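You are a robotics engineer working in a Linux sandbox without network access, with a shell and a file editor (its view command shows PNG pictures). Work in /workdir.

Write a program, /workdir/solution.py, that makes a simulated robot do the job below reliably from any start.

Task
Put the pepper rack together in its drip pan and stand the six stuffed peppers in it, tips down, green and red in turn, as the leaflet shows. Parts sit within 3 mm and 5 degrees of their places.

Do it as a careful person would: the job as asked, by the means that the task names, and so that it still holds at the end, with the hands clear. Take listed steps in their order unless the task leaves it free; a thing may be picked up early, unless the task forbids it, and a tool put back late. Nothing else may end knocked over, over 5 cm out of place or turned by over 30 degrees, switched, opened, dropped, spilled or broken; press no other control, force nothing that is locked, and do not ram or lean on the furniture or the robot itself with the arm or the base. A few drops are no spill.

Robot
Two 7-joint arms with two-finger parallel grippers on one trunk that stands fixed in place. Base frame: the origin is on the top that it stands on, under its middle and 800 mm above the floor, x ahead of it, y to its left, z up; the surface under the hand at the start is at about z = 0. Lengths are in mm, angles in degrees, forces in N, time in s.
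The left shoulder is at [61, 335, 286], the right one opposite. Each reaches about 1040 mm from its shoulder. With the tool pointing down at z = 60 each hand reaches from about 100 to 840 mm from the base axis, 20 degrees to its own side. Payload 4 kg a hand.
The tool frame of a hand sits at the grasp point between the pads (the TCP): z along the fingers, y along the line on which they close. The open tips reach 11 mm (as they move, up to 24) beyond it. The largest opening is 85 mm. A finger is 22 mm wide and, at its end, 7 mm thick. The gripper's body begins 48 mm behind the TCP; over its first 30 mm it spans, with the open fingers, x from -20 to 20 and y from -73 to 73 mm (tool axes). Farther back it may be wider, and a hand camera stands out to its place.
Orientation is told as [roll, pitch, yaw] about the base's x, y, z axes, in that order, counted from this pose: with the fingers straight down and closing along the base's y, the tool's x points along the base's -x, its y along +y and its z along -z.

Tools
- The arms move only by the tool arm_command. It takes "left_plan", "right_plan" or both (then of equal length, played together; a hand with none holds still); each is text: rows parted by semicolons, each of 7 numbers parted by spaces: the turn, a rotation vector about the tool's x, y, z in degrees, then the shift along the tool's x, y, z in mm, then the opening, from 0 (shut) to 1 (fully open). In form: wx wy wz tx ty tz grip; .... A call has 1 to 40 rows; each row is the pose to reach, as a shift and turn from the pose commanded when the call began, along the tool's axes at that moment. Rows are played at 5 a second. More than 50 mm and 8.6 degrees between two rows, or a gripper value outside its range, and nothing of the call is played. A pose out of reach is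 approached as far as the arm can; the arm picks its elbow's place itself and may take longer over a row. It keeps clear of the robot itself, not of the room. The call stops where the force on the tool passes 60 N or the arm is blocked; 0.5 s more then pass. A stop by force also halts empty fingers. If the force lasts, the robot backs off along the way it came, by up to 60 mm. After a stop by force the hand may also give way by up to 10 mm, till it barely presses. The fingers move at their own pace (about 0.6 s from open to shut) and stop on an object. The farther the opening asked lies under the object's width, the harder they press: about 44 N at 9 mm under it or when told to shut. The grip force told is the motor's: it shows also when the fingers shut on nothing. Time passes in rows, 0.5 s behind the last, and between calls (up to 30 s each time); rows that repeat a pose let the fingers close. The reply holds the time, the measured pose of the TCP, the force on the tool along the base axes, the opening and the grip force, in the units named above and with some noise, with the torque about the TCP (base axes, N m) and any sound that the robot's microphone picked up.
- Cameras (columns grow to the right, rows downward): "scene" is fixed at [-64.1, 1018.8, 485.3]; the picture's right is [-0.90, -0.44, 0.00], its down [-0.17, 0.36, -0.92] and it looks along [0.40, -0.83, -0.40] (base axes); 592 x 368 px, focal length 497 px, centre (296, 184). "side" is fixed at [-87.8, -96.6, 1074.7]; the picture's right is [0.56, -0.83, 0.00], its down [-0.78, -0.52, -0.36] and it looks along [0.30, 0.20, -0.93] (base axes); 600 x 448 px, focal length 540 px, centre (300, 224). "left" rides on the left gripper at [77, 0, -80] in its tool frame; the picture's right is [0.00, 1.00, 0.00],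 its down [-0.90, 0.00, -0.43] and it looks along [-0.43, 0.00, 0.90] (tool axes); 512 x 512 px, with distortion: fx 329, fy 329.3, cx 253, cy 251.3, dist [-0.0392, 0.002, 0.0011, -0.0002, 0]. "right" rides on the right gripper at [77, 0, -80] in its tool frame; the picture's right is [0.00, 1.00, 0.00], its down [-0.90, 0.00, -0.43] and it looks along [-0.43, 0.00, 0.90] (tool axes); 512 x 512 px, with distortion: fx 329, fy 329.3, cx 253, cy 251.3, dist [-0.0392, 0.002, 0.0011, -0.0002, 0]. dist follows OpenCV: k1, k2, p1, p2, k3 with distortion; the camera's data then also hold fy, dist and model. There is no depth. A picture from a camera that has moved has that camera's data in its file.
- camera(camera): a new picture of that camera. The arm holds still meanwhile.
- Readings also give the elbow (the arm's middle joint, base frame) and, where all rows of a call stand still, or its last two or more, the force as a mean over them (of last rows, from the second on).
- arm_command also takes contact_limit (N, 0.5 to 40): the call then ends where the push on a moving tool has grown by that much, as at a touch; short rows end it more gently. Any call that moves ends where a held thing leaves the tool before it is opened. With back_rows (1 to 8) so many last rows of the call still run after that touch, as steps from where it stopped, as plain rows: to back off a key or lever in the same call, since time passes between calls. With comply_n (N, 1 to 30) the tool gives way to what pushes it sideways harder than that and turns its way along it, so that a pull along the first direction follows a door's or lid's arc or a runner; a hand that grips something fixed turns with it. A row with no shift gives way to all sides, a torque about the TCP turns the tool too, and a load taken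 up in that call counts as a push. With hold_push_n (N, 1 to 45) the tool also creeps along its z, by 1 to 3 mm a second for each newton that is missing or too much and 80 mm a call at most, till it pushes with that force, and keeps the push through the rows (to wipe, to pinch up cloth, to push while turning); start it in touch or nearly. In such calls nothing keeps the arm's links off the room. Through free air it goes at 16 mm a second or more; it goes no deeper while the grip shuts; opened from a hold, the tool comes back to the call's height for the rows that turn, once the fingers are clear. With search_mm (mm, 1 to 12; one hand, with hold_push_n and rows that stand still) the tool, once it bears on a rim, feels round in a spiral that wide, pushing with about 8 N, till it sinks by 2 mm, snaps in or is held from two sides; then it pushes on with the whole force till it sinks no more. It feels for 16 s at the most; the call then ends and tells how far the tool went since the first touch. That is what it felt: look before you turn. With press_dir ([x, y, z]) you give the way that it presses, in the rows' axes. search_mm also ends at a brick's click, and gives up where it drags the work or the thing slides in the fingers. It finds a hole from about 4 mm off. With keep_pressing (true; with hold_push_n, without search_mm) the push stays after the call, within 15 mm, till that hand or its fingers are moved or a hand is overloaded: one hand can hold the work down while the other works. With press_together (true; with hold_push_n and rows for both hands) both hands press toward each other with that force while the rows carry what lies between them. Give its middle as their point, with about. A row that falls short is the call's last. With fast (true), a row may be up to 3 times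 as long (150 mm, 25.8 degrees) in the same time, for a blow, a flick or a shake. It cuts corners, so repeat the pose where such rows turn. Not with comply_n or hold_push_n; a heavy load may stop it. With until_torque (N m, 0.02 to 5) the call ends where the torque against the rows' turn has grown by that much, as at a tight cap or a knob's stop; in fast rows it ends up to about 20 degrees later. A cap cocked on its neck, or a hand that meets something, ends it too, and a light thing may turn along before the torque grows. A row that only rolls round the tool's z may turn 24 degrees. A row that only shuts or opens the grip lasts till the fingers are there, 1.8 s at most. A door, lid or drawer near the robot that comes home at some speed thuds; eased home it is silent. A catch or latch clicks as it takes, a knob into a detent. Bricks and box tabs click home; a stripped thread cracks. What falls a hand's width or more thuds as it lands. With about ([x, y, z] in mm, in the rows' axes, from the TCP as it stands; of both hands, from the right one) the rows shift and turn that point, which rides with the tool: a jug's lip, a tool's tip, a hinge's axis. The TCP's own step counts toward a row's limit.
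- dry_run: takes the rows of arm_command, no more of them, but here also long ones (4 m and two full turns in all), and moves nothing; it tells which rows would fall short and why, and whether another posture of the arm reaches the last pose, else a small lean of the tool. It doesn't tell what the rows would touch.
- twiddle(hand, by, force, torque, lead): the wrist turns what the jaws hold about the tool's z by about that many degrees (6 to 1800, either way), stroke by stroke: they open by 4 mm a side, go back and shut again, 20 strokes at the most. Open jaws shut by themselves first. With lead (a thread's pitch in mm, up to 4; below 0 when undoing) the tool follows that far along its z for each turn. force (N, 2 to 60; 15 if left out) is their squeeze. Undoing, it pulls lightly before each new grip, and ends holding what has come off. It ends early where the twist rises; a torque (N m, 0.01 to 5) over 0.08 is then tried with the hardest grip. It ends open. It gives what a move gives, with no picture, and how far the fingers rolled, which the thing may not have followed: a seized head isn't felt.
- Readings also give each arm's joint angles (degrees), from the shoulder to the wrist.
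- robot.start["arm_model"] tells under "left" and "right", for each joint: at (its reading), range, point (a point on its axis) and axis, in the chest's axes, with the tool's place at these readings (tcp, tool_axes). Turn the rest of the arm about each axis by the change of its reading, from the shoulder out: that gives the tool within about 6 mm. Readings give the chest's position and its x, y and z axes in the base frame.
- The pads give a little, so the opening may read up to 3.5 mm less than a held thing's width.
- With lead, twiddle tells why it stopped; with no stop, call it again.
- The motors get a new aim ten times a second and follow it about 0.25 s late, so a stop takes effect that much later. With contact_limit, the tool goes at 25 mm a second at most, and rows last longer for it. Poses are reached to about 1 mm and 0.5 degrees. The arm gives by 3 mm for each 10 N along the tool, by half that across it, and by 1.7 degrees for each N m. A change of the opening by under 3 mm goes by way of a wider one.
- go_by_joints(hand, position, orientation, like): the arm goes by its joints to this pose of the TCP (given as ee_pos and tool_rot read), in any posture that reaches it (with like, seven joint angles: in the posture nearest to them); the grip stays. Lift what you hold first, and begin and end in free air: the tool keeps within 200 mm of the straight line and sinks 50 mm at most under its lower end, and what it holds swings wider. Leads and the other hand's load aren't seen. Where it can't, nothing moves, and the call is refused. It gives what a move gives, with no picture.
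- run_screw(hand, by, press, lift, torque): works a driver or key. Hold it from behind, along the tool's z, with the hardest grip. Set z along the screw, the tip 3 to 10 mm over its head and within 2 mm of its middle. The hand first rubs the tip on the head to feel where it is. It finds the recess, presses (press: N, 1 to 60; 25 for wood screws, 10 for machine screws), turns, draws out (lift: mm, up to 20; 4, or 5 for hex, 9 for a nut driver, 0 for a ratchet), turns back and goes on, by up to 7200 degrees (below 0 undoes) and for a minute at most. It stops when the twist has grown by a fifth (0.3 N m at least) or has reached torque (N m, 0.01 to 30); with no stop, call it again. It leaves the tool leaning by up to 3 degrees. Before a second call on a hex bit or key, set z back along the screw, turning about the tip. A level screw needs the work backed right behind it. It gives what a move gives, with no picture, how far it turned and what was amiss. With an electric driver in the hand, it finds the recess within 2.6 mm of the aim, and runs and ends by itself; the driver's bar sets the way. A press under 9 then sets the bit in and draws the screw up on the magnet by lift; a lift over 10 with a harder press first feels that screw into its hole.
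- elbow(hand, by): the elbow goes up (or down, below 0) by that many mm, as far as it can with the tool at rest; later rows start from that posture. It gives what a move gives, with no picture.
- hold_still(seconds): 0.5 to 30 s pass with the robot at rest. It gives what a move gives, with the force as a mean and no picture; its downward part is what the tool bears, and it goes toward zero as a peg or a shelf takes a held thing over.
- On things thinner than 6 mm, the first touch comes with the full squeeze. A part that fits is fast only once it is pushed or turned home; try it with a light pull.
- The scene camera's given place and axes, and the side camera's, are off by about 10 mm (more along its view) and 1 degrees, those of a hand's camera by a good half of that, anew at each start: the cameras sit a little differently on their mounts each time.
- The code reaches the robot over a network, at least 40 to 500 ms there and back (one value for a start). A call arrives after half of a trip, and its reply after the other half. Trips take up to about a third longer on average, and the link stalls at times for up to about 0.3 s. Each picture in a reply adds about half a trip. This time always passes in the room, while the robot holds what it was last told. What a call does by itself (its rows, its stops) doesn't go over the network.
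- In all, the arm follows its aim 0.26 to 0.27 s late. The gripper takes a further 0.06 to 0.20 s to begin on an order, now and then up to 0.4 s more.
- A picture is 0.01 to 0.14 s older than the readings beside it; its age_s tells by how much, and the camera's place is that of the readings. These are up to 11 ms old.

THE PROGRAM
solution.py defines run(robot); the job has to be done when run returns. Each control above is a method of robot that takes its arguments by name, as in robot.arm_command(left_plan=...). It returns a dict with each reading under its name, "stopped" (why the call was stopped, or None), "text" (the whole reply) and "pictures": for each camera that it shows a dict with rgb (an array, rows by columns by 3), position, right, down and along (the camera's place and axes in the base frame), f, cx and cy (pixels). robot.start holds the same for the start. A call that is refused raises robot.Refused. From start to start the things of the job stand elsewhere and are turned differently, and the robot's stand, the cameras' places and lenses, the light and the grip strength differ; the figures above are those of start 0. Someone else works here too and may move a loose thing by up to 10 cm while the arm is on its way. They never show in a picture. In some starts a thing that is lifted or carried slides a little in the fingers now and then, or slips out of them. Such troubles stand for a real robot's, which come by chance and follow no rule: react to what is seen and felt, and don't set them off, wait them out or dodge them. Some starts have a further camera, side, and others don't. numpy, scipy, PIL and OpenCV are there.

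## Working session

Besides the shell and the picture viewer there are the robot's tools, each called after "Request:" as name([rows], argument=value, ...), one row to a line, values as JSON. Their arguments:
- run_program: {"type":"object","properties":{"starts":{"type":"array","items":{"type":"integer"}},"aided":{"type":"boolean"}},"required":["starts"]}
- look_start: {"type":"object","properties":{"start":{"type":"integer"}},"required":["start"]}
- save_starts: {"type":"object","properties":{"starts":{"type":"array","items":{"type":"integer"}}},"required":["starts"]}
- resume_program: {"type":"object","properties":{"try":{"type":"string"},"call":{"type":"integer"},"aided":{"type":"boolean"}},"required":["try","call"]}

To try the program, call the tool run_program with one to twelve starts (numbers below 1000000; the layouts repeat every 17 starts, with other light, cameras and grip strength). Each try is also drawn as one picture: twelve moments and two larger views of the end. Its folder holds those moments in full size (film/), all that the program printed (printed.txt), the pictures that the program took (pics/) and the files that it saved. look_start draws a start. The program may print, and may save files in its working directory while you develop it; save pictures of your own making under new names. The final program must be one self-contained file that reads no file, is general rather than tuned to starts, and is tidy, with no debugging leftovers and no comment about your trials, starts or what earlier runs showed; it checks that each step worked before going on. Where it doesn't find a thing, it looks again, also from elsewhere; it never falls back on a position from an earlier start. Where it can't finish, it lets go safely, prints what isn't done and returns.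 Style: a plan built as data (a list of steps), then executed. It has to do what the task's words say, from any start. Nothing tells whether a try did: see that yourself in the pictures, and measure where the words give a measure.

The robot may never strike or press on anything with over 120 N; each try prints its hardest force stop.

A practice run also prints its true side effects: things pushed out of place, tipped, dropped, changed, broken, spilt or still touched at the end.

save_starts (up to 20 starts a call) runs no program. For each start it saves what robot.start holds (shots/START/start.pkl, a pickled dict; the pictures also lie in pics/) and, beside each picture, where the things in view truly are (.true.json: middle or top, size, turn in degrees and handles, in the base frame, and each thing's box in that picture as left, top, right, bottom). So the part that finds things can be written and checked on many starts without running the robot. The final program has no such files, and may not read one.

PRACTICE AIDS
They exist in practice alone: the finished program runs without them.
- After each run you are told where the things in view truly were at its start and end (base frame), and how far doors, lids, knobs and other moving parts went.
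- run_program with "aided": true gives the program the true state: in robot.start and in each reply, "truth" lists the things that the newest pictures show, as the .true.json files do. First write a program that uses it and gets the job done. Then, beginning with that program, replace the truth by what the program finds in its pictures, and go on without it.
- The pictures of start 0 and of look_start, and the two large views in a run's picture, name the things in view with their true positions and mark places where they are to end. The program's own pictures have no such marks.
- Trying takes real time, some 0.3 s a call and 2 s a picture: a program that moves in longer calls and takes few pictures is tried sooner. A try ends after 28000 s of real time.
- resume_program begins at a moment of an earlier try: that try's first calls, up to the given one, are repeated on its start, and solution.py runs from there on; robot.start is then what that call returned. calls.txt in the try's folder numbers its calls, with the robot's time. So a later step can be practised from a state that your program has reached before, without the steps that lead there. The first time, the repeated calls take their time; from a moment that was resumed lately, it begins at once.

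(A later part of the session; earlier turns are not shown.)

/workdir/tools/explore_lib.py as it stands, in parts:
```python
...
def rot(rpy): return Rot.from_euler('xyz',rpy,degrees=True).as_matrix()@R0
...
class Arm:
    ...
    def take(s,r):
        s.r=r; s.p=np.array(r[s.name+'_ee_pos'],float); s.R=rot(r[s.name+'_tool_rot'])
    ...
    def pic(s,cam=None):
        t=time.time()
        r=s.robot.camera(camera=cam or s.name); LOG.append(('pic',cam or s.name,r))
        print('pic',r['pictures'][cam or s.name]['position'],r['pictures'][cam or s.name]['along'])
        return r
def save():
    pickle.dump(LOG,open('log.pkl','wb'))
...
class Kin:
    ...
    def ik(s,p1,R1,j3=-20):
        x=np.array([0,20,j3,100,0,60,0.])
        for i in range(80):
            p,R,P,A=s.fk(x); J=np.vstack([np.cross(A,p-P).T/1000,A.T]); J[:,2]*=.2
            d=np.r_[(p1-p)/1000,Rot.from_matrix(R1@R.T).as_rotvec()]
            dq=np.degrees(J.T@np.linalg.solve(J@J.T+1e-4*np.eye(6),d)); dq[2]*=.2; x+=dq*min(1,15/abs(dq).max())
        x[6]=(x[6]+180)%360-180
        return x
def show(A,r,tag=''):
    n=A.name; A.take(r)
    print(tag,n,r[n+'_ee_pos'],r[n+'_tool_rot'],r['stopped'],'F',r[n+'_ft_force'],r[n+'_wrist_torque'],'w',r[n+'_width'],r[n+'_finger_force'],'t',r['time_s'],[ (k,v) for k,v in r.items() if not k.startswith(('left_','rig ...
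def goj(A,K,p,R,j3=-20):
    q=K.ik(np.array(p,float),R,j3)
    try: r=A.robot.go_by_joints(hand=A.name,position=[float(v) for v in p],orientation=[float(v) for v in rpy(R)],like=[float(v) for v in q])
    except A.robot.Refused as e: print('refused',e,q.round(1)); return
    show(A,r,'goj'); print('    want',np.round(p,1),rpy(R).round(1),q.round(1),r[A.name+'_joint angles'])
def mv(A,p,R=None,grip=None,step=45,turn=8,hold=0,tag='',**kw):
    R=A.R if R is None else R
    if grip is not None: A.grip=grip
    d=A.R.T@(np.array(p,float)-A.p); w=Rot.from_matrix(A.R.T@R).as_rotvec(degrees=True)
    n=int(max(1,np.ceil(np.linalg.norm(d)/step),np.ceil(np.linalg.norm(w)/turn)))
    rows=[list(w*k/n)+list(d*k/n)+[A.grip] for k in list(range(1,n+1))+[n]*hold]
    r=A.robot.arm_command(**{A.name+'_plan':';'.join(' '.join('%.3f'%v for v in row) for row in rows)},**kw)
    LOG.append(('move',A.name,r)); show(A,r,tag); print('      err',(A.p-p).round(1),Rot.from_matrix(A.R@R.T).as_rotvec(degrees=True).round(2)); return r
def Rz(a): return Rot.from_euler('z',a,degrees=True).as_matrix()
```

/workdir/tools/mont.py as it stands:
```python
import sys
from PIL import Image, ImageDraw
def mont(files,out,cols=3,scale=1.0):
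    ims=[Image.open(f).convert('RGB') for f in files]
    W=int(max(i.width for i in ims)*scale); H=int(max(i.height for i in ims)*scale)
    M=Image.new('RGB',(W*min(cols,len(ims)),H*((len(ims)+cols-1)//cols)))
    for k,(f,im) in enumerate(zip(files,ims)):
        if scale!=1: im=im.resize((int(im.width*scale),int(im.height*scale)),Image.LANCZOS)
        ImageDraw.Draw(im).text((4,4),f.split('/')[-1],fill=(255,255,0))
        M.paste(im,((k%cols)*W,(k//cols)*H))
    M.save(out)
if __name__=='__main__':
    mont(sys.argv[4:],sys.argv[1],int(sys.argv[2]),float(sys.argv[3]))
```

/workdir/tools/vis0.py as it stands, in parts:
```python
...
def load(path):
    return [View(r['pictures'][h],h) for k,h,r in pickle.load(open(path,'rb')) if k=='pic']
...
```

View /workdir/view/a.png

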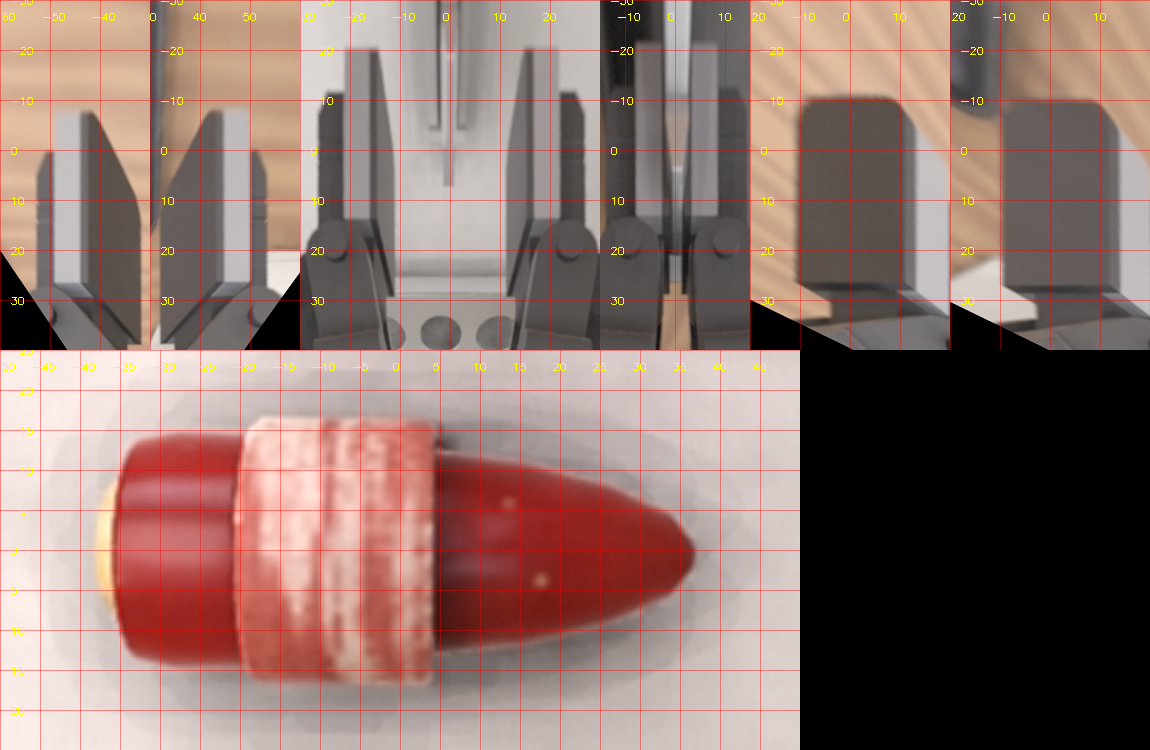

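```bash
cd /workdir && sed -i 's/x\[6\]=(x\[6\]+180)%360-180/x[6]=(x[6]+180)%360-180/; s/A.take(r)$/A.take(r); np.set_printoptions(suppress=True)/' tools/explore_lib.py; cat tools/explore_lib.py > solution.py; cat >> solution.py <<'EOF'
def run(robot):
    L=Arm(robot,'left'); Rr=Arm(robot,'right'); KL=Kin(robot.start,'left'); KR=Kin(robot.start,'right')
    mv(Rr,[330,-250,200],rot([0,0,-100])); mv(Rr,[380,-170,120],rot([0,0,-191]))
    for d in (.2,.4,.8,1.5,3,.2,.4,.8,1.5,3,-.2,-.4,-.8,-1.5,-3):
        mv(Rr,Rr.p+[d,0,0],tag='T%.1f'%d)
    for d in (.2,.4,.8,1.5,-.2,-.4,-.8,-1.5):
        mv(Rr,Rr.p,Rz(d)@Rr.R,tag='R%.1f'%d)
    mv(Rr,[380,-170,150],rot([0,0,-191]))
    mv(L,[350,200,300])
    panc=np.array([293.9,104.1,0]); pyaw=22.7; u=Rz(pyaw)[:,0]
    for leg,sg,fl in (([213.3,409.0,0],1,90),([192.5,506.8,0],-1,270)):
        R=rot([0,15,12]); g=np.array(leg)+[0,0,52]-R[:,2]*14
        mv(L,[330,330,230],rot([0,0,60]))
        goj(L,KL,g+[0,0,110],R,0)
        mv(L,g+[0,0,50],R,grip=.35,hold=2)
        mv(L,g,R,step=20,hold=1); mv(L,g,R,hold=1)
        mv(L,g,R,grip=0,tag='close')
        rel=(L.R.T@(np.array(leg)+[0,0,8]-L.p)); relR=L.R.T@Rz(12)
        mv(L,L.p+[0,0,110],step=30,hold=2)
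        Rp=Rz(pyaw+fl)@relR.T; s=panc+sg*126*u
        mv(L,[340,200,200],Rz(pyaw+fl/2)@relR.T)
        goj(L,KL,s+[0,0,130]-Rp@rel,Rp,0)
        mv(L,s+[0,0,30]-Rp@rel,Rp,hold=2); mv(L,s+[0,0,24]-Rp@rel,Rp,hold=2)
        mv(L,s+[0,0,-3]-Rp@rel,Rp,step=3,contact_limit=8,tag='in3'); print('foot',L.p+L.R@rel-s)
        mv(L,L.p,grip=.35,tag='open')
        mv(L,L.p+[0,0,130],hold=2)
        if fl>180: mv(L,[340,200,200],rot([0,0,180]))
    # plate
    R=rot([0,0,102]); pc=np.array([310.6,480.7,28])
    mv(L,[330,330,200],R,grip=.9); goj(L,KL,pc+[0,0,100],R,0); L.pic(); mv(L,pc+[0,0,30],R); mv(L,pc+[0,0,4],R); mv(L,L.p,grip=.4,tag='close'); L.pic()
    rel=L.R.T@(pc-L.p); relR=L.R.T@Rz(102)
    mv(L,L.p+[0,0,130],step=30,hold=3,tag='lifted'); L.pic()
    Rp=Rz(pyaw+180)@relR.T
    mv(L,panc+[0,0,150]-Rp@rel,Rp); mv(L,panc+[0,0,90]-Rp@rel,Rp); mv(L,panc+[0,0,82]-Rp@rel,Rp,hold=2); L.pic()
    mv(L,panc+[0,0,55]-Rp@rel,Rp,step=3,contact_limit=8,tag='plate'); print('plate',L.p+L.R@rel-panc)
    mv(L,L.p,grip=.9,tag='open'); mv(L,L.p+[0,0,130],hold=2); L.pic()
    # pepper
    s=.5**.5; H=np.array([330,-80,130.]); a=np.array([0,s,s])
    RR=np.c_[-a,[-1,0,0],[0,s,-s]]; RL=np.c_[[1,0,0],[0,-s,s],-a]
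    goj(L,KL,H+a*140,RL,0)
    R=rot([0,0,-191]); g=np.array([383,-170,36.])-Rz(-11)[:,0]*2.5
    mv(Rr,g+[0,0,60],R,grip=.65,hold=1); Rr.pic(); mv(Rr,g,R,hold=1); mv(Rr,g,R,grip=.33,tag='close'); Rr.pic()
    mv(Rr,g+[0,0,80],hold=3,tag='lifted')
    seat=np.array([6.5,0,12]); mv(Rr,H-RR@seat,RR,hold=2); Rr.pic(); mv(L,H+a*90,RL,grip=.55,hold=2); L.pic()
    mv(L,H+a*46,RL,step=10,hold=2,contact_limit=5); L.pic(); Rr.pic(); robot.camera(camera='side')
    mv(L,L.p,grip=.27,tag='close'); show(Rr,L.r); mv(Rr,Rr.p,grip=.65,tag='open'); mv(Rr,Rr.p-RR[:,2]*70); L.take(Rr.r); L.pic(); Rr.pic()
    rel=np.array([0,0,46.]); Rp=rot([0,0,pyaw+180]); h=panc+u*90+[0,0,62]
    mv(L,H+[0,0,100],rot([0,0,180])); mv(L,h+[0,0,80]-Rp@rel,Rp,hold=2); L.pic(); mv(L,h+[0,0,36]-Rp@rel,Rp,hold=2); L.pic()
    mv(L,h+[0,0,-5]-Rp@rel,Rp,step=4,contact_limit=3,tag='pepper'); print('seat',L.p+L.R@rel-h)
    mv(L,L.p,grip=.55,tag='open'); mv(L,L.p+[0,0,80],hold=2); L.pic()
    save()
EOF
```

```text
(no output)
```

Request:
run_program(starts=[0])

```text
start 0: the program ran to its end; ended at 196 s after 102 calls; force stops 0; side effects: none; picture: runs/006_start0/film.png
truly, at the start (base frame, mm): drip pan middle [294.0, 104.0, 10.0], turned -157.0 degrees; rack leg middle [193.0, 507.0, 44.0], turned -78.0 degrees; rack leg middle [213.0, 409.0, 44.0], turned -78.0 degrees; holed rack plate middle [311.0, 481.0, 22.0], turned -78.0 degrees; green stuffed pepper middle [270.0, -148.0, 24.0], turned -101.0 degrees; red stuffed pepper middle [256.0, -222.0, 24.0], turned -101.0 degrees; green stuffed pepper middle [369.0, -244.0, 24.0], turned -101.0 degrees; red stuffed pepper middle [242.0, -296.0, 24.0], turned -101.0 degrees; green stuffed pepper middle [355.0,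 -317.0, 24.0], turned -101.0 degrees; red stuffed pepper middle [383.0, -170.0, 24.0], turned -101.0 degrees; pepper board middle [316.0, -237.0, 6.0], turned -101.0 degrees; leaflet middle [519.0, 463.0, 133.0], turned -90.0 degrees
truly, at the end (base frame, mm): drip pan middle [294.0, 104.0, 10.0], turned -157.0 degrees; rack leg middle [179.0, 56.0, 40.0], turned -157.0 degrees; rack leg middle [412.0, 153.0, 40.0], turned 23.0 degrees; holed rack plate middle [294.0, 104.0, 72.0], turned 23.0 degrees; green stuffed pepper middle [270.0, -148.0, 24.0], turned -101.0 degrees; red stuffed pepper middle [256.0, -222.0, 24.0], turned -101.0 degrees; green stuffed pepper middle [369.0, -243.0, 24.0], turned -101.0 degrees; red stuffed pepper middle [242.0, -296.0, 24.0], turned -101.0 degrees; green stuffed pepper middle [355.0, -317.0, 24.0], turned -101.0 degrees; red stuffed pepper middle [378.0, 139.0, 82.0], turned -146.0 degrees; pepper board middle [316.0, -237.0, 6.0], turned -101.0 degrees; leaflet middle [519.0, 463.0, 133.0], turned -90.0 degrees; rack board middle [262.0, 470.0, 13.0], turned -78.0 degrees
 -0.1] [-0.2 -0.1  0.1]
pic [405.9  40.7 250. ] [-0.4291 -0.6423 -0.635 ]
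 left [330.0, -47.4, 163.0] [44.8, -0.1, -179.9] None F [0.7, -0.4, -0.2] [0.0, 0.01, 0.01] w 47.3 0.1 t 177.0 []
      err [0.  0.1 0.5] [0.2 0.1 0.1]
pic [406.5   9.1 219.8] [-0.4315 -0.6374 -0.6383]
pic [ 331.1 -193.6  145.3] [ 0.0016  0.9408 -0.3389]
close left [329.2, -48.0, 163.0] [44.8, -0.1, -179.9] None F [-0.1, 0.6, 1.0] [-0.02, 0.0, 0.01] w 29.0 19.8 t 179.5 []
      err [-0.8 -0.6  0. ] [0. 0. 0.]
 right [331.0, -83.1, 143.1] [0.0, -44.8, 89.9] None F [0.2, -0.5, -0.6] [0.03, 0.02, -0.02] w 32.1 11.8 t 179.5 []
open right [331.1, -83.1, 143.1] [0.0, -44.8, 89.9] None F [0.4, -0.2, 0.7] [-0.04, 0.01, -0.01] w 54.9 0.0 t 180.6 []
      err [0.1 0.  0. ] [0. 0. 0.]
 right [331.7, -132.3, 193.3] [-0.2, -44.8, 89.9] None F [-0.1, 0.5, 0.0] [-0.02, 0.0, -0.01] w 54.9 0.0 t 181.8 []
      err [0.6 0.3 0.7] [-0.   -0.14 -0.14]
pic [405.5   8.6 219.4] [-0.4317 -0.6369 -0.6387]
pic [ 331.9 -243.   195.4] [ 0.0024  0.9409 -0.3387]
 left [330.7, -79.5, 230.6] [0.3, 0.3, -179.9] None F [0.0, -0.2, -0.8] [0.03, -0.01, 0.01] w 29.0 20.2 t 185.4 []
      err [0.7 0.5 0.6] [-0.3 -0.3  0.1]
 left [378.0, 138.8, 186.4] [-0.1, -0.4, -157.4] None F [-0.3, 0.5, 0.2] [0.02, 0.02, 0.04] w 29.0 19.6 t 187.8 []
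      err [ 1.1 -0.  -1.6] [-0.06  0.41 -0.1 ]
pic [448.9 168.2 266. ] [-0.4043 -0.1676 -0.8991]
 left [376.4, 139.0, 144.8] [-0.1, 0.1, -157.4] None F [0.0, -0.1, -1.0] [0.02, -0.01, 0.0] w 29.0 19.6 t 189.5 []
      err [-0.5  0.2  0.8] [ 0.13 -0.05 -0.1 ]
pic [447.1 168.3 224.9] [-0.3972 -0.1643 -0.9029]
pepper left [376.7, 139.0, 123.5] [-0.2, 0.1, -157.4] stopped in row 8 (left hand): the force on the tool changed by as much as was asked; the commanded pose now lies on the row's line, as far along as the tool got F [0.2, 0.3, 0.4] [0.01, 0.02, -0.01] w 29.0 19.7 t 192.2 [('stopped in row 8 (left hand)', "the force on the tool changed by as much as was asked; the commanded pose now lies on the row's line, as far along as the tool got")]
      err [-0.2  0.2 20.5] [ 0.22 -0.02 -0.1 ]
seat [-0.21601476  0.34754903 15.50035031]
open left [376.6, 138.9, 123.4] [-0.2, 0.1, -157.4] None F [-0.4, 0.8, -0.9] [-0.02, 0.01, 0.0] w 47.1 0.0 t 193.6 []
      err [-0.1 -0.1 -0.1] [0. 0. 0.]
 left [375.9, 138.6, 203.0] [-0.1, 0.1, -157.4] None F [-0.4, 0.0, 0.1] [0.02, -0.03, -0.01] w 47.1 0.0 t 195.2 []
      err [-0.7 -0.3 -0.4] [-0.09 -0.04 -0.  ]
pic [446.2 167.5 283.1] [-0.3977 -0.164  -0.9027]
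```

```bash
cd /workdir && grep -A1 -E '^(T|R)-?[0-9]' runs/006_start0/printed.txt | grep -v '^--' | paste - - | awk '{print $1,$3,$4,$5,$6,$7,$8}' | tr '\n' ';' ; echo; grep -E '^(close|lifted|in3|foot|plate|open|refused)' runs/006_start0/printed.txt | sed 's/: the force on.*got F/ F/' | cut -c1-170; cd runs/006_start0/pics; ls *.png | tr '\n' ' '
```

```text
T0.2 [380.3, -170.2, 119.7] [-0.3, 0.0, 168.9];T0.4 [380.3, -170.2, 119.6] [-0.3, 0.0, 168.9];T0.8 [381.1, -169.8, 119.6] [-0.3, 0.0, 169.0];T1.5 [382.3, -170.6, 119.6] [-0.3, 0.0, 168.9];T3.0 [385.2, -169.9, 119.8] [-0.3, 0.0, 168.9];T0.2 [385.1, -169.9, 119.8] [-0.3, 0.0, 168.9];T0.4 [386.2, -169.6, 119.8] [-0.3, 0.0, 168.9];T0.8 [387.4, -170.2, 119.6] [-0.3, 0.0, 168.9];T1.5 [388.1, -169.5, 119.5] [-0.3, 0.0, 168.9];T3.0 [391.8, -170.2, 119.4] [-0.3, 0.0, 169.0];T-0.2 [391.8, -170.2, 119.4] [-0.3, 0.0, 168.9];T-0.4 [390.9, -170.4, 119.4] [-0.3, 0.0, 168.9];T-0.8 [389.6, -169.9, 119.5] [-0.3, 0.0, 168.9];T-1.5 [388.3, -169.4, 119.6] [-0.3, 0.0, 168.9];T-3.0 [385.4, -170.9, 119.2] [-0.3, 0.0, 168.9];R0.2 [385.7, -170.8, 119.4] [-0.3, 0.0, 168.9];R0.4 [385.3, -169.8, 119.3] [-0.3, 0.0, 169.5];R0.8 [385.3, -169.9, 119.3] [-0.3, 0.0, 170.5];R1.5 [385.2, -169.8, 119.2] [-0.3, 0.0, 171.8];R-0.2 [385.2, -169.8, 119.2] [-0.3, 0.0, 171.7];R-0.4 [385.2, -169.8, 119.1] [-0.3, 0.0, 171.2];R-0.8 [385.1, -169.8, 119.1] [-0.3, 0.0, 170.7];R-1.5 [385.1, -169.8, 119.0] [-0.3, 0.0, 168.9];
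close left [216.6, 409.7, 65.0] [-0.1, 15.0, 11.9] None F [0.6, -0.5, 0.3] [0.01, 0.02, -0.02] w 3.9 40.2 t 54.9 []
in3 left [409.0, 155.7, 60.9] [0.2, 15.0, 112.7] stopped in row 10 (left hand) F [1.1, 0.4, 1.0] [0.03, 0.01, 0.0] w 3.9 40.0 t 79.7 [('stopped in row 10 (left hand)', "t
foot [-0.10408132 -0.24737828  3.90071789]
open left [408.9, 155.7, 60.8] [0.2, 15.0, 112.7] None F [0.0, 0.3, 0.5] [0.0, 0.01, 0.0] w 30.1 0.1 t 80.9 []
close left [196.2, 507.2, 66.1] [-0.2, 15.0, 11.8] None F [-0.2, 0.9, 0.1] [0.01, -0.03, 0.0] w 3.9 40.3 t 105.4 []
refused it found no way there; nothing moved [  66.5   19.    -0.2  109.7    0.1   66.3 -179.3]
in3 left [179.2, 52.4, 62.2] [-0.3, 14.9, -67.4] stopped in row 10 (left hand) F [0.4, 0.7, 1.2] [0.01, 0.01, -0.02] w 3.9 40.4 t 122.3 [('stopped in row 10 (left hand)',
foot [0.40051827 0.351896   4.09309272]
open left [179.2, 52.4, 62.1] [-0.3, 14.9, -67.4] None F [-0.3, -0.4, 0.1] [-0.03, -0.01, 0.03] w 29.9 0.1 t 123.7 []
close left [310.9, 481.3, 32.6] [0.0, 0.0, 102.1] None F [0.6, 0.6, 1.6] [-0.49, 0.07, 0.05] w 56.2 43.7 t 141.0 []
lifted left [311.0, 481.8, 162.4] [-0.1, 0.1, 102.1] None F [-0.2, -0.8, -2.7] [-0.01, -0.01, -0.01] w 56.2 43.8 t 143.8 []
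plate left [294.5, 103.6, 82.6] [0.0, 0.0, -157.1] stopped in row 4 (left hand) F [-0.7, -0.1, -2.9] [-0.01, -0.02, 0.0] w 56.2 44.3 t 152.2 [('stopped in row 4 (left han
plate [ 1.24558674 -0.68225739 78.        ]
open left [293.3, 103.0, 82.8] [0.1, 0.0, -157.1] None F [-0.1, 0.2, 1.1] [-0.01, 0.03, -0.01] w 77.3 0.0 t 153.4 []
close right [380.8, -169.9, 35.5] [-0.1, 0.2, 169.3] None F [0.0, 0.1, 0.0] [0.04, 0.01, 0.01] w 32.1 11.8 t 165.9 []
lifted right [379.9, -170.2, 117.0] [-0.1, 0.1, 169.2] None F [0.6, -0.5, 0.2] [0.03, 0.02, 0.01] w 32.1 12.1 t 168.1 []
close left [329.2, -48.0, 163.0] [44.8, -0.1, -179.9] None F [-0.1, 0.6, 1.0] [-0.02, 0.0, 0.01] w 29.0 19.8 t 179.5 []
open right [331.1, -83.1, 143.1] [0.0, -44.8, 89.9] None F [0.4, -0.2, 0.7] [-0.04, 0.01, -0.01] w 54.9 0.0 t 180.6 []
open left [376.6, 138.9, 123.4] [-0.2, 0.1, -157.4] None F [-0.4, 0.8, -0.9] [-0.02, 0.01, 0.0] w 47.1 0.0 t 193.6 []
000_left.png 000_right.png 000_scene.png 000_side.png 076_left.png 080_left.png 082_left.png 087_left.png 092_left.png 096_right.png 099_right.png 103_right.png 105_left.png 107_left.png 108_right.png 109_side.png 114_left.png 115_right.png 118_left.png 120_left.png 125_left.png 
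```

```bash
cd /workdir/runs/006_start0/pics; python3 /workdir/tools/mont.py /workdir/view/a.png 4 0.9 080_left.png 087_left.png 092_left.png 099_right.png 107_left.png 108_right.png 118_left.png 109_side.png
```

```text
(no output)
```

View /workdir/view/a.png

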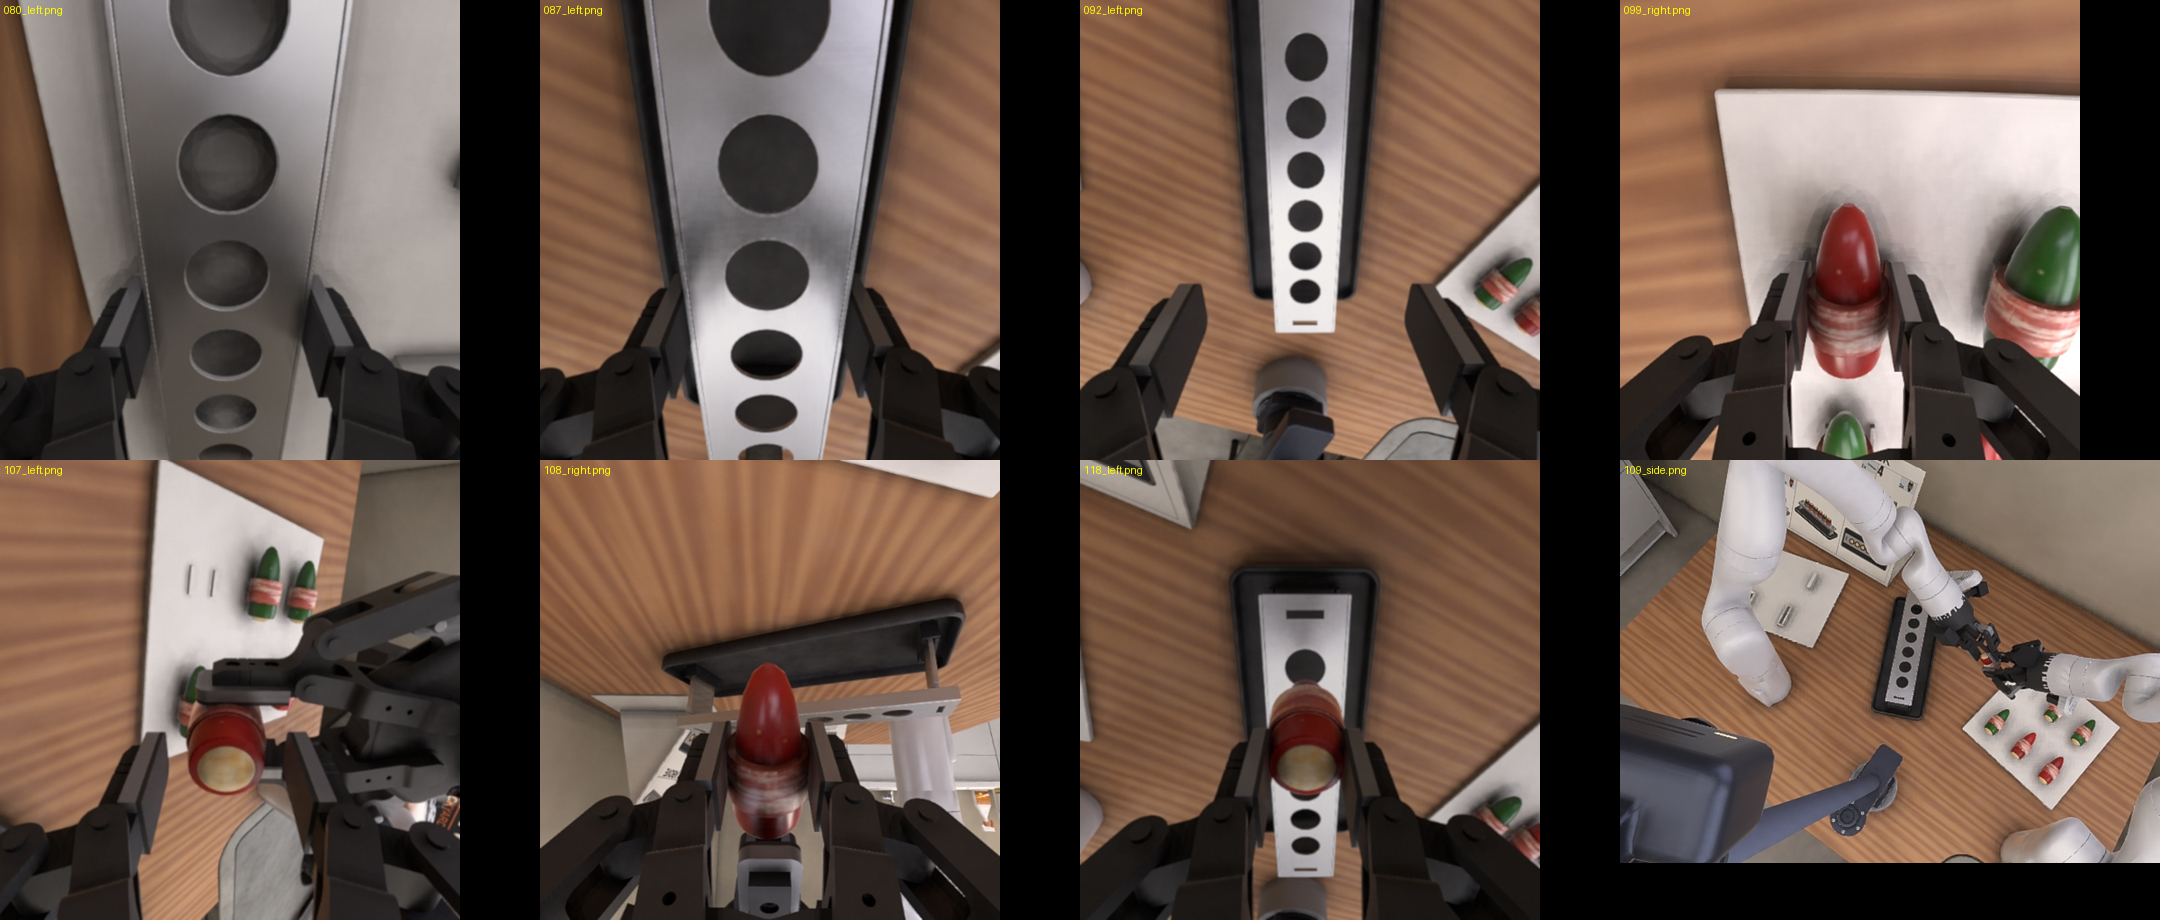

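```bash
mkdir -p /workdir/src && cd /workdir && cat > src/10_geometry.py <<'EOF'
"""Put the pepper rack together in its drip pan and stand six stuffed peppers in it.

The left hand seats every part. The right hand lifts what lies flat and passes it over upright,
and its camera watches the left hand's work. Poses are 4 x 4 matrices in the base frame; lengths
are in mm, angles in degrees and forces in N.
"""
from dataclasses import dataclass, field
from itertools import product

import cv2
import numpy as np
from scipy.ndimage import gaussian_filter1d
from scipy.optimize import least_squares
from scipy.spatial.transform import Rotation


class Trouble(Exception):
    """A step did not work out. It may be tried again after a fresh look."""


# ---------------------------------------------------------------------------------------------
# Poses
# ---------------------------------------------------------------------------------------------

X, Y, Z = np.eye(3)
inverse = np.linalg.inv


def shift(*offset):
    pose = np.eye(4)
    pose[:3, 3] = np.ravel(offset)
    return pose


def turn(rotation_vector):
    pose = np.eye(4)
    pose[:3, :3] = Rotation.from_rotvec(rotation_vector, degrees=True).as_matrix()
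    return pose


def twist(values):
    """The pose of six values: a rotation vector, then a shift."""
    return shift(values[3:]) @ turn(values[:3])


def untwist(pose):
    return np.r_[Rotation.from_matrix(pose[:3, :3]).as_rotvec(degrees=True), pose[:3, 3]]


def place(x, y, z, yaw):
    return shift(x, y, z) @ turn(yaw * Z)


def carry(pose, points):
    return np.asarray(points, float) @ pose[:3, :3].T + pose[:3, 3]


def raised(pose, height):
    return shift(height * Z) @ pose


def heading(pose):
    return np.degrees(np.arctan2(pose[1, 0], pose[0, 0]))


def slope(pose):
    """The angle between a pose's z axis and the vertical."""
    return np.degrees(np.arccos(np.clip(pose[2, 2], -1, 1)))


def distance(a, b):
    return np.linalg.norm(a[:3, 3] - b[:3, 3])


def unit(vectors):
    return vectors / np.maximum(np.linalg.norm(vectors, axis=-1, keepdims=True), 1e-9)


def grid(xs, ys, zs):
    return np.array(list(product(xs, ys, zs)), float)


def ring(radius, z, count=32):
    angles = np.arange(count) * 2 * np.pi / count
    return np.c_[radius * np.cos(angles), radius * np.sin(angles), np.full(count, z)]


HALF_TURN = turn(180 * Z)
TOOL_DOWN = np.diag([-1.0, 1.0, -1.0, 1.0])

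EOF
cat > src/30_vision.py <<'EOF'

# ---------------------------------------------------------------------------------------------
# Pictures
# ---------------------------------------------------------------------------------------------

CAMERA_MOUNT = shift(77, 0, -80) @ turn(-25.45 * Y) @ turn(90 * Z)
WOOD_COLOUR = np.array([170.0, 116.0, 82.0])


def finger_reach(opening):
    """How far the finger tips lie beyond the TCP."""
    return float(np.interp(opening, [0, 15, 30, 45, 56, 70, 85], [23.6, 23.4, 22.5, 20.7, 18.7, 15.3, 10.3]))


def pad_corners(opening, side):
    """The inner face of one finger pad, in the tool frame."""
    tip = finger_reach(opening)
    rim = [(-10.6, -37), (-10.6, -3), (-9.7, -0.9), (-7.6, 0), (7.6, 0), (9.7, -0.9), (10.6, -3), (10.6, -37)]
    return np.array([(x, side * opening / 2, tip + z) for x, z in rim])


class Picture:
    """A hand camera's picture, without its distortion and balanced on the colour of the table."""

    def __init__(self, data, arm):
        self.arm, self.tool, self.opening = arm, arm.pose.copy(), arm.width
        self.focal = np.array([data["f"], data.get("fy", data["f"])], float)
        self.centre = np.array([data["cx"], data["cy"]], float)
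        lens = np.array([[self.focal[0], 0, self.centre[0]], [0, self.focal[1], self.centre[1]], [0, 0, 1]])
        raw = np.asarray(data["rgb"], np.float32)
        self.size = raw.shape[1::-1]
        maps = cv2.initUndistortRectifyMap(lens, np.array(data.get("dist", [0] * 5), float), None, lens,
                                           self.size, cv2.CV_32FC1)
        self.rgb = cv2.remap(raw, *maps, cv2.INTER_CUBIC, borderMode=cv2.BORDER_REPLICATE) * self._gains(raw)

    @staticmethod
    def _gains(raw):
        red, green, blue = np.moveaxis(raw[::4, ::4], 2, 0)
        share = (green - blue) / np.maximum(red - blue, 1)
        wood = (red > 1.45 * blue) & (red > 45) & (share > 0.2) & (share < 0.6)
        if wood.mean() < 0.03:
            return np.ones(3, np.float32)
        return (WOOD_COLOUR / np.median(raw[::4, ::4][wood], axis=0)).astype(np.float32)

    @property
    def camera(self):
        return self.tool @ self.arm.mount

    def project(self, points, camera=None):
        camera = self.camera if camera is None else camera
        local = (points - camera[:3, 3]) @ camera[:3, :3]
        return local[..., :2] / np.maximum(local[..., 2:], 5.0) * self.focal + self.centre

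    def free_view(self):
        """The mask of the pixels that the hand's own gripper does not cover."""
        mask = np.zeros(self.size[::-1], np.uint8)
        mask[4:-4, 4:-4] = 1
        half, tip = self.opening / 2, finger_reach(self.opening)
        solids = [grid((-35, 35), (-40, 40), (-75, -66))]
        for side in (-1, 1):
            solids.append(grid((-12, 12), (side * (half - 0.7), side * (half + 9)), (tip + 1.5, tip - 40)))
            solids.append(grid((-12, 12), (side * half, side * (half + 14)), (tip - 7, tip - 40)))
            solids.append(np.r_[grid((-20, 20), (side * (half - 4), side * (half + 24)), [tip - 36]),
                                grid((-20, 20), (side * 5, side * 75), [-70])])
        for solid in solids:
            cv2.fillConvexPoly(mask, cv2.convexHull(self.project(solid, self.arm.mount).astype(np.int32)), 0)
        return mask

    def sample(self, image, pixels):
        pixels = pixels.astype(np.float32)
        return cv2.remap(image, pixels[..., 0], pixels[..., 1], cv2.INTER_LINEAR)

    def find_edges(self, pixels, normals, reach, contrast):
        """Along each normal: the offset of the most telling edge within reach, and its strength."""
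        steps = np.arange(-reach - 2.5, reach + 2.51, 0.5)
        profiles = self.sample(self.rgb, pixels[:, None] + steps[None, :, None] * normals[:, None])
        slopes = 2 * gaussian_filter1d(profiles, 1.5, axis=1, order=1)
        strength = np.linalg.norm(slopes, axis=2) / 3 ** 0.5 if contrast is None else slopes @ contrast
        before, here, after = strength[:, 3:-5], strength[:, 4:-4], strength[:, 5:-3]
        steps = steps[4:-4]
        merit = np.where((here >= before) & (here > after), here * np.exp(-0.5 * (steps / reach) ** 2), 0)
        best = (np.arange(len(pixels)), merit.argmax(axis=1))
        bend = np.minimum(before[best] - 2 * here[best] + after[best], -1e-6)
        offsets = steps[best[1]] + 0.5 * np.clip((before[best] - after[best]) / (2 * bend), -1, 1)
        return offsets, np.where(merit[best] > 0, here[best], 0)


# ---------------------------------------------------------------------------------------------
# Fitting a shape's outline to the edges in pictures
# ---------------------------------------------------------------------------------------------

EDGE_FLOOR = 2.0


@dataclass
class Shape:
    """Convex solids (each a cloud of corners), openings through them and further visible rims."""
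    solids: list
    openings: list = field(default_factory=list)
    rims: list = field(default_factory=list)
    contrast: object = None
    shown: object = None

    def outline(self, picture, camera):
        """Points of the outline seen from a camera (posed in the shape's frame), and their outward normals."""
        hulls = [hull_of(picture, camera, solid) for solid in self.solids]
        runs = [(corners, pixels, [h[1] for h in hulls if h[1] is not pixels]) for corners, pixels in hulls]
        runs += [(*hull_of(picture, camera, rim), []) for rim in self.rims]
        points, normals = [], []
        for corners, pixels, others in runs:
            spots, places, outward = walk_round(corners, pixels)
            keep = ~covered(places, others)
            points.append(spots[keep])
            normals.append(outward[keep])
        for mouths in self.openings:
            ends = [hull_of(picture, camera, mouth) for mouth in mouths]
            for (corners, pixels), (_, other) in zip(ends, ends[::-1]):
                spots, places, outward = walk_round(corners, pixels)
                keep = covered(places, [other], 0)
                points.append(spots[keep])
                normals.append(-outward[keep])
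        points, normals = np.concatenate(points), np.concatenate(normals)
        keep = slice(None) if self.shown is None else self.shown(points)
        return points[keep], normals[keep]


def hull_of(picture, camera, corners):
    pixels = picture.project(corners, camera)
    order = cv2.convexHull(pixels.astype(np.float32), returnPoints=False).ravel()
    depths = (corners[order] - camera[:3, 3]) @ camera[:3, 2]
    return np.c_[corners[order], np.maximum(depths, 5.0)], pixels[order]


def walk_round(corners, pixels, spacing=4.0):
    """Evenly spaced points round a projected polygon: in space, in the picture, and their normals."""
    sides = np.roll(pixels, -1, axis=0) - pixels
    lengths = np.linalg.norm(sides, axis=1)
    ends = np.cumsum(lengths)
    spacing = max(spacing, ends[-1] / 300)
    marks = np.arange(spacing / 2, ends[-1], spacing)
    index = np.searchsorted(ends, marks)
    share = (1 - (ends[index] - marks) / lengths[index])[:, None]
    first, second = corners[index], np.roll(corners, -1, axis=0)[index]
    in_space = share * first[:, 3:] / (share * first[:, 3:] + (1 - share) * second[:, 3:])
    return ((first + in_space * (second - first))[:, :3], pixels[index] + share * sides[index],
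            unit(sides[index][:, ::-1] * [1, -1]))


def covered(places, polygons, margin=1.0):
    """Which picture points lie in any of some convex polygons, or within a margin of one."""
    inside = np.zeros(len(places), bool)
    for polygon in polygons:
        outward = unit((np.roll(polygon, -1, axis=0) - polygon)[:, ::-1] * [1, -1])
        inside |= (places @ outward.T - (polygon * outward).sum(axis=1)).max(axis=1) < margin
    return inside


class Match:
    """The edges found in one picture near a posed shape's outline."""

    def __init__(self, picture, shape, pose, reach, hidden_by=(), mask=None):
        camera = inverse(pose) @ picture.camera
        points, normals = shape.outline(picture, camera)
        pixels = picture.project(points, camera)
        mask = picture.free_view() if mask is None else mask
        column, row = np.clip(pixels, 0, np.array(picture.size) - 1).astype(int).T
        fronts = [hull_of(picture, picture.camera, solid)[1] for solid in hidden_by]
        seen = (mask[row, column] > 0) & ~covered(pixels, fronts, 2.0)
        self.picture, self.count = picture, int(seen.sum())
        points, normals, pixels = points[seen], normals[seen], pixels[seen]
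        offsets, strength = np.zeros((2, 0))
        if self.count:
            offsets, strength = picture.find_edges(pixels, normals, reach, shape.contrast)
        found = strength > EDGE_FLOOR
        self.points, self.normals = points[found], normals[found]
        self.edges = (pixels + offsets[:, None] * normals)[found]
        self.weights = np.sqrt(np.minimum(strength[found] / (4 * EDGE_FLOOR), 1))

    def gaps(self, pose, camera=None):
        pixels = self.picture.project(carry(pose, self.points), camera)
        return ((pixels - self.edges) * self.normals).sum(axis=1)

    def agreeing(self, pose):
        return int((np.abs(self.gaps(pose)) < 1.0).sum())


@dataclass
class Fit:
    pose: np.ndarray
    agreement: float
    count: int

    def good(self, agreement=0.6, count=25):
        return self.agreement >= agreement and self.count >= count


def narrow_down(residuals, start, reach):
    return least_squares(residuals, start, loss="cauchy", f_scale=0.2 + 0.2 * reach, max_nfev=12).x


def fit_shape(shape, guess, pictures, play, reaches=(8, 5, 3, 2), hidden_by=(), axes=np.eye(4)):
    """Refine a pose. Play is how far it may be off, as a twist in the axes given in the shape's frame."""
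    play = np.array(play, float)
    free = play > 0

    def posed(values):
        change = np.zeros(6)
        change[free] = values * play[free]
        return guess @ axes @ twist(change) @ inverse(axes)

    def residuals(values):
        pose = posed(values)
        return np.concatenate([match.gaps(pose) * match.weights for match in matches] + [values])

    values = np.zeros(free.sum())
    masks = [picture.free_view() for picture in pictures]
    for reach in reaches:
        matches = [Match(picture, shape, posed(values), reach, hidden_by, mask)
                   for picture, mask in zip(pictures, masks)]
        values = narrow_down(residuals, values, reach) if free.any() else values
    pose, count = posed(values), sum(match.count for match in matches)
    return Fit(pose, sum(match.agreeing(pose) for match in matches) / max(count, 1), count)

EOF
cat > tools/t.py <<'EOF'
exec(open('src/10_geometry.py').read()); exec(open('src/30_vision.py').read())
import pickle
np.set_printoptions(precision=2,suppress=True,linewidth=200)
class A:
    def __init__(s): s.mount=CAMERA_MOUNT.copy()
def tool(r,h):
    T=np.eye(4); T[:3,:3]=Rotation.from_euler('xyz',r[h+'_tool_rot'],degrees=True).as_matrix(); T=T@TOOL_DOWN; T[:3,3]=r[h+'_ee_pos']; return T
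def rr(a,b,r,z): return np.concatenate([ring(r,z)[i*8:i*8+9 if i<3 else 32]+[sx*(a-r),sy*(b-r),0] for i,(sx,sy) in enumerate(((1,1),(-1,1),(-1,-1),(1,-1)))]+[ring(r,z)[:1]+[a-r,r-b,0]])
L=pickle.load(open('runs/004_start0/log.pkl','rb'))
for mode in('tool','cam'):
  for bot in (0,2,4):
    arm=A(); P=[]
    for a,b in zip(L,L[1:]):
        if b[0]=='pic' and a[0]=='move' and b[1]=='left':
            h=b[1]; p=b[2]['pictures'][h]; arm.pose=tool(a[2],h); arm.width=a[2][h+'_width']
            if mode=='cam':
                C=np.eye(4); C[:3,:3]=Rotation.from_matrix(np.c_[p['right'],p['down'],p['along']]).as_matrix(); C[:3,3]=p['position']; arm.pose=C@inverse(CAMERA_MOUNT)
            P.append(Picture(p,arm))
    P=P[:8]
    PAN=Shape([np.r_[rr(149.9,59.9,14.3,17.1),rr(149.9-bot,59.9-bot,14.3-bot,1.)]],contrast=np.array([1,0,-1.]))
    x=np.r_[np.zeros(6),294,104,23,0,0,0]
    pp=lambda x:place(x[6],x[7],x[9],x[8])@turn([x[10],x[11],0])
    for reach in(15,8,4,2,2):
        arm.mount=CAMERA_MOUNT@twist(x[:6]); M=[Match(p,PAN,pp(x),reach) for p in P]
        x=narrow_down(lambda x:np.concatenate([m.gaps(pp(x),m.picture.tool@CAMERA_MOUNT@twist(x[:6]))*m.weights for m in M]),x,reach)
    arm.mount=CAMERA_MOUNT@twist(x[:6])
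    print(mode,bot,x,np.array([np.median(abs(m.gaps(pp(x)))) for m in M]),[m.count for m in M])
EOF
python3 tools/t.py
```

```text
tool 0 [  0.09   0.79  -0.13  -1.13   0.5    6.17 293.99 104.36  22.65  -0.27  -0.16  -0.04] [0.16 0.11 0.25 0.12 0.1  0.11 0.17 0.11] [235, 279, 237, 177, 257, 190, 111, 114]
tool 2 [  0.07   0.78  -0.14  -1.11   0.38   6.52 293.98 104.31  22.66  -0.68   0.06  -0.06] [0.17 0.14 0.22 0.12 0.1  0.19 0.17 0.15] [235, 279, 236, 177, 257, 192, 111, 114]
tool 4 [  0.09   0.79  -0.14  -1.13   0.5    6.37 294.02 104.35  22.66  -0.48  -0.07  -0.02] [0.17 0.13 0.09 0.12 0.11 0.13 0.16 0.16] [235, 279, 236, 177, 257, 190, 111, 114]
cam 0 [  0.04   0.72  -0.21  -0.87   0.28   5.62 293.17 103.73  22.67   0.38  -0.26   0.01] [0.11 0.17 0.39 0.18 0.16 0.32 0.15 0.14] [235, 279, 238, 177, 257, 190, 110, 114]
cam 2 [  0.01   0.71  -0.22  -0.83   0.12   6.03 293.18 103.68  22.67  -0.14   0.02  -0.01] [0.12 0.17 0.23 0.12 0.29 0.52 0.12 0.11] [236, 279, 237, 177, 257, 191, 111, 114]
cam 4 [  0.03   0.71  -0.22  -0.86   0.24   5.84 293.2  103.72  22.67   0.13  -0.14   0.02] [0.12 0.17 0.22 0.16 0.22 0.42 0.11 0.1 ] [236, 279, 235, 177, 257, 190, 110, 114]
```

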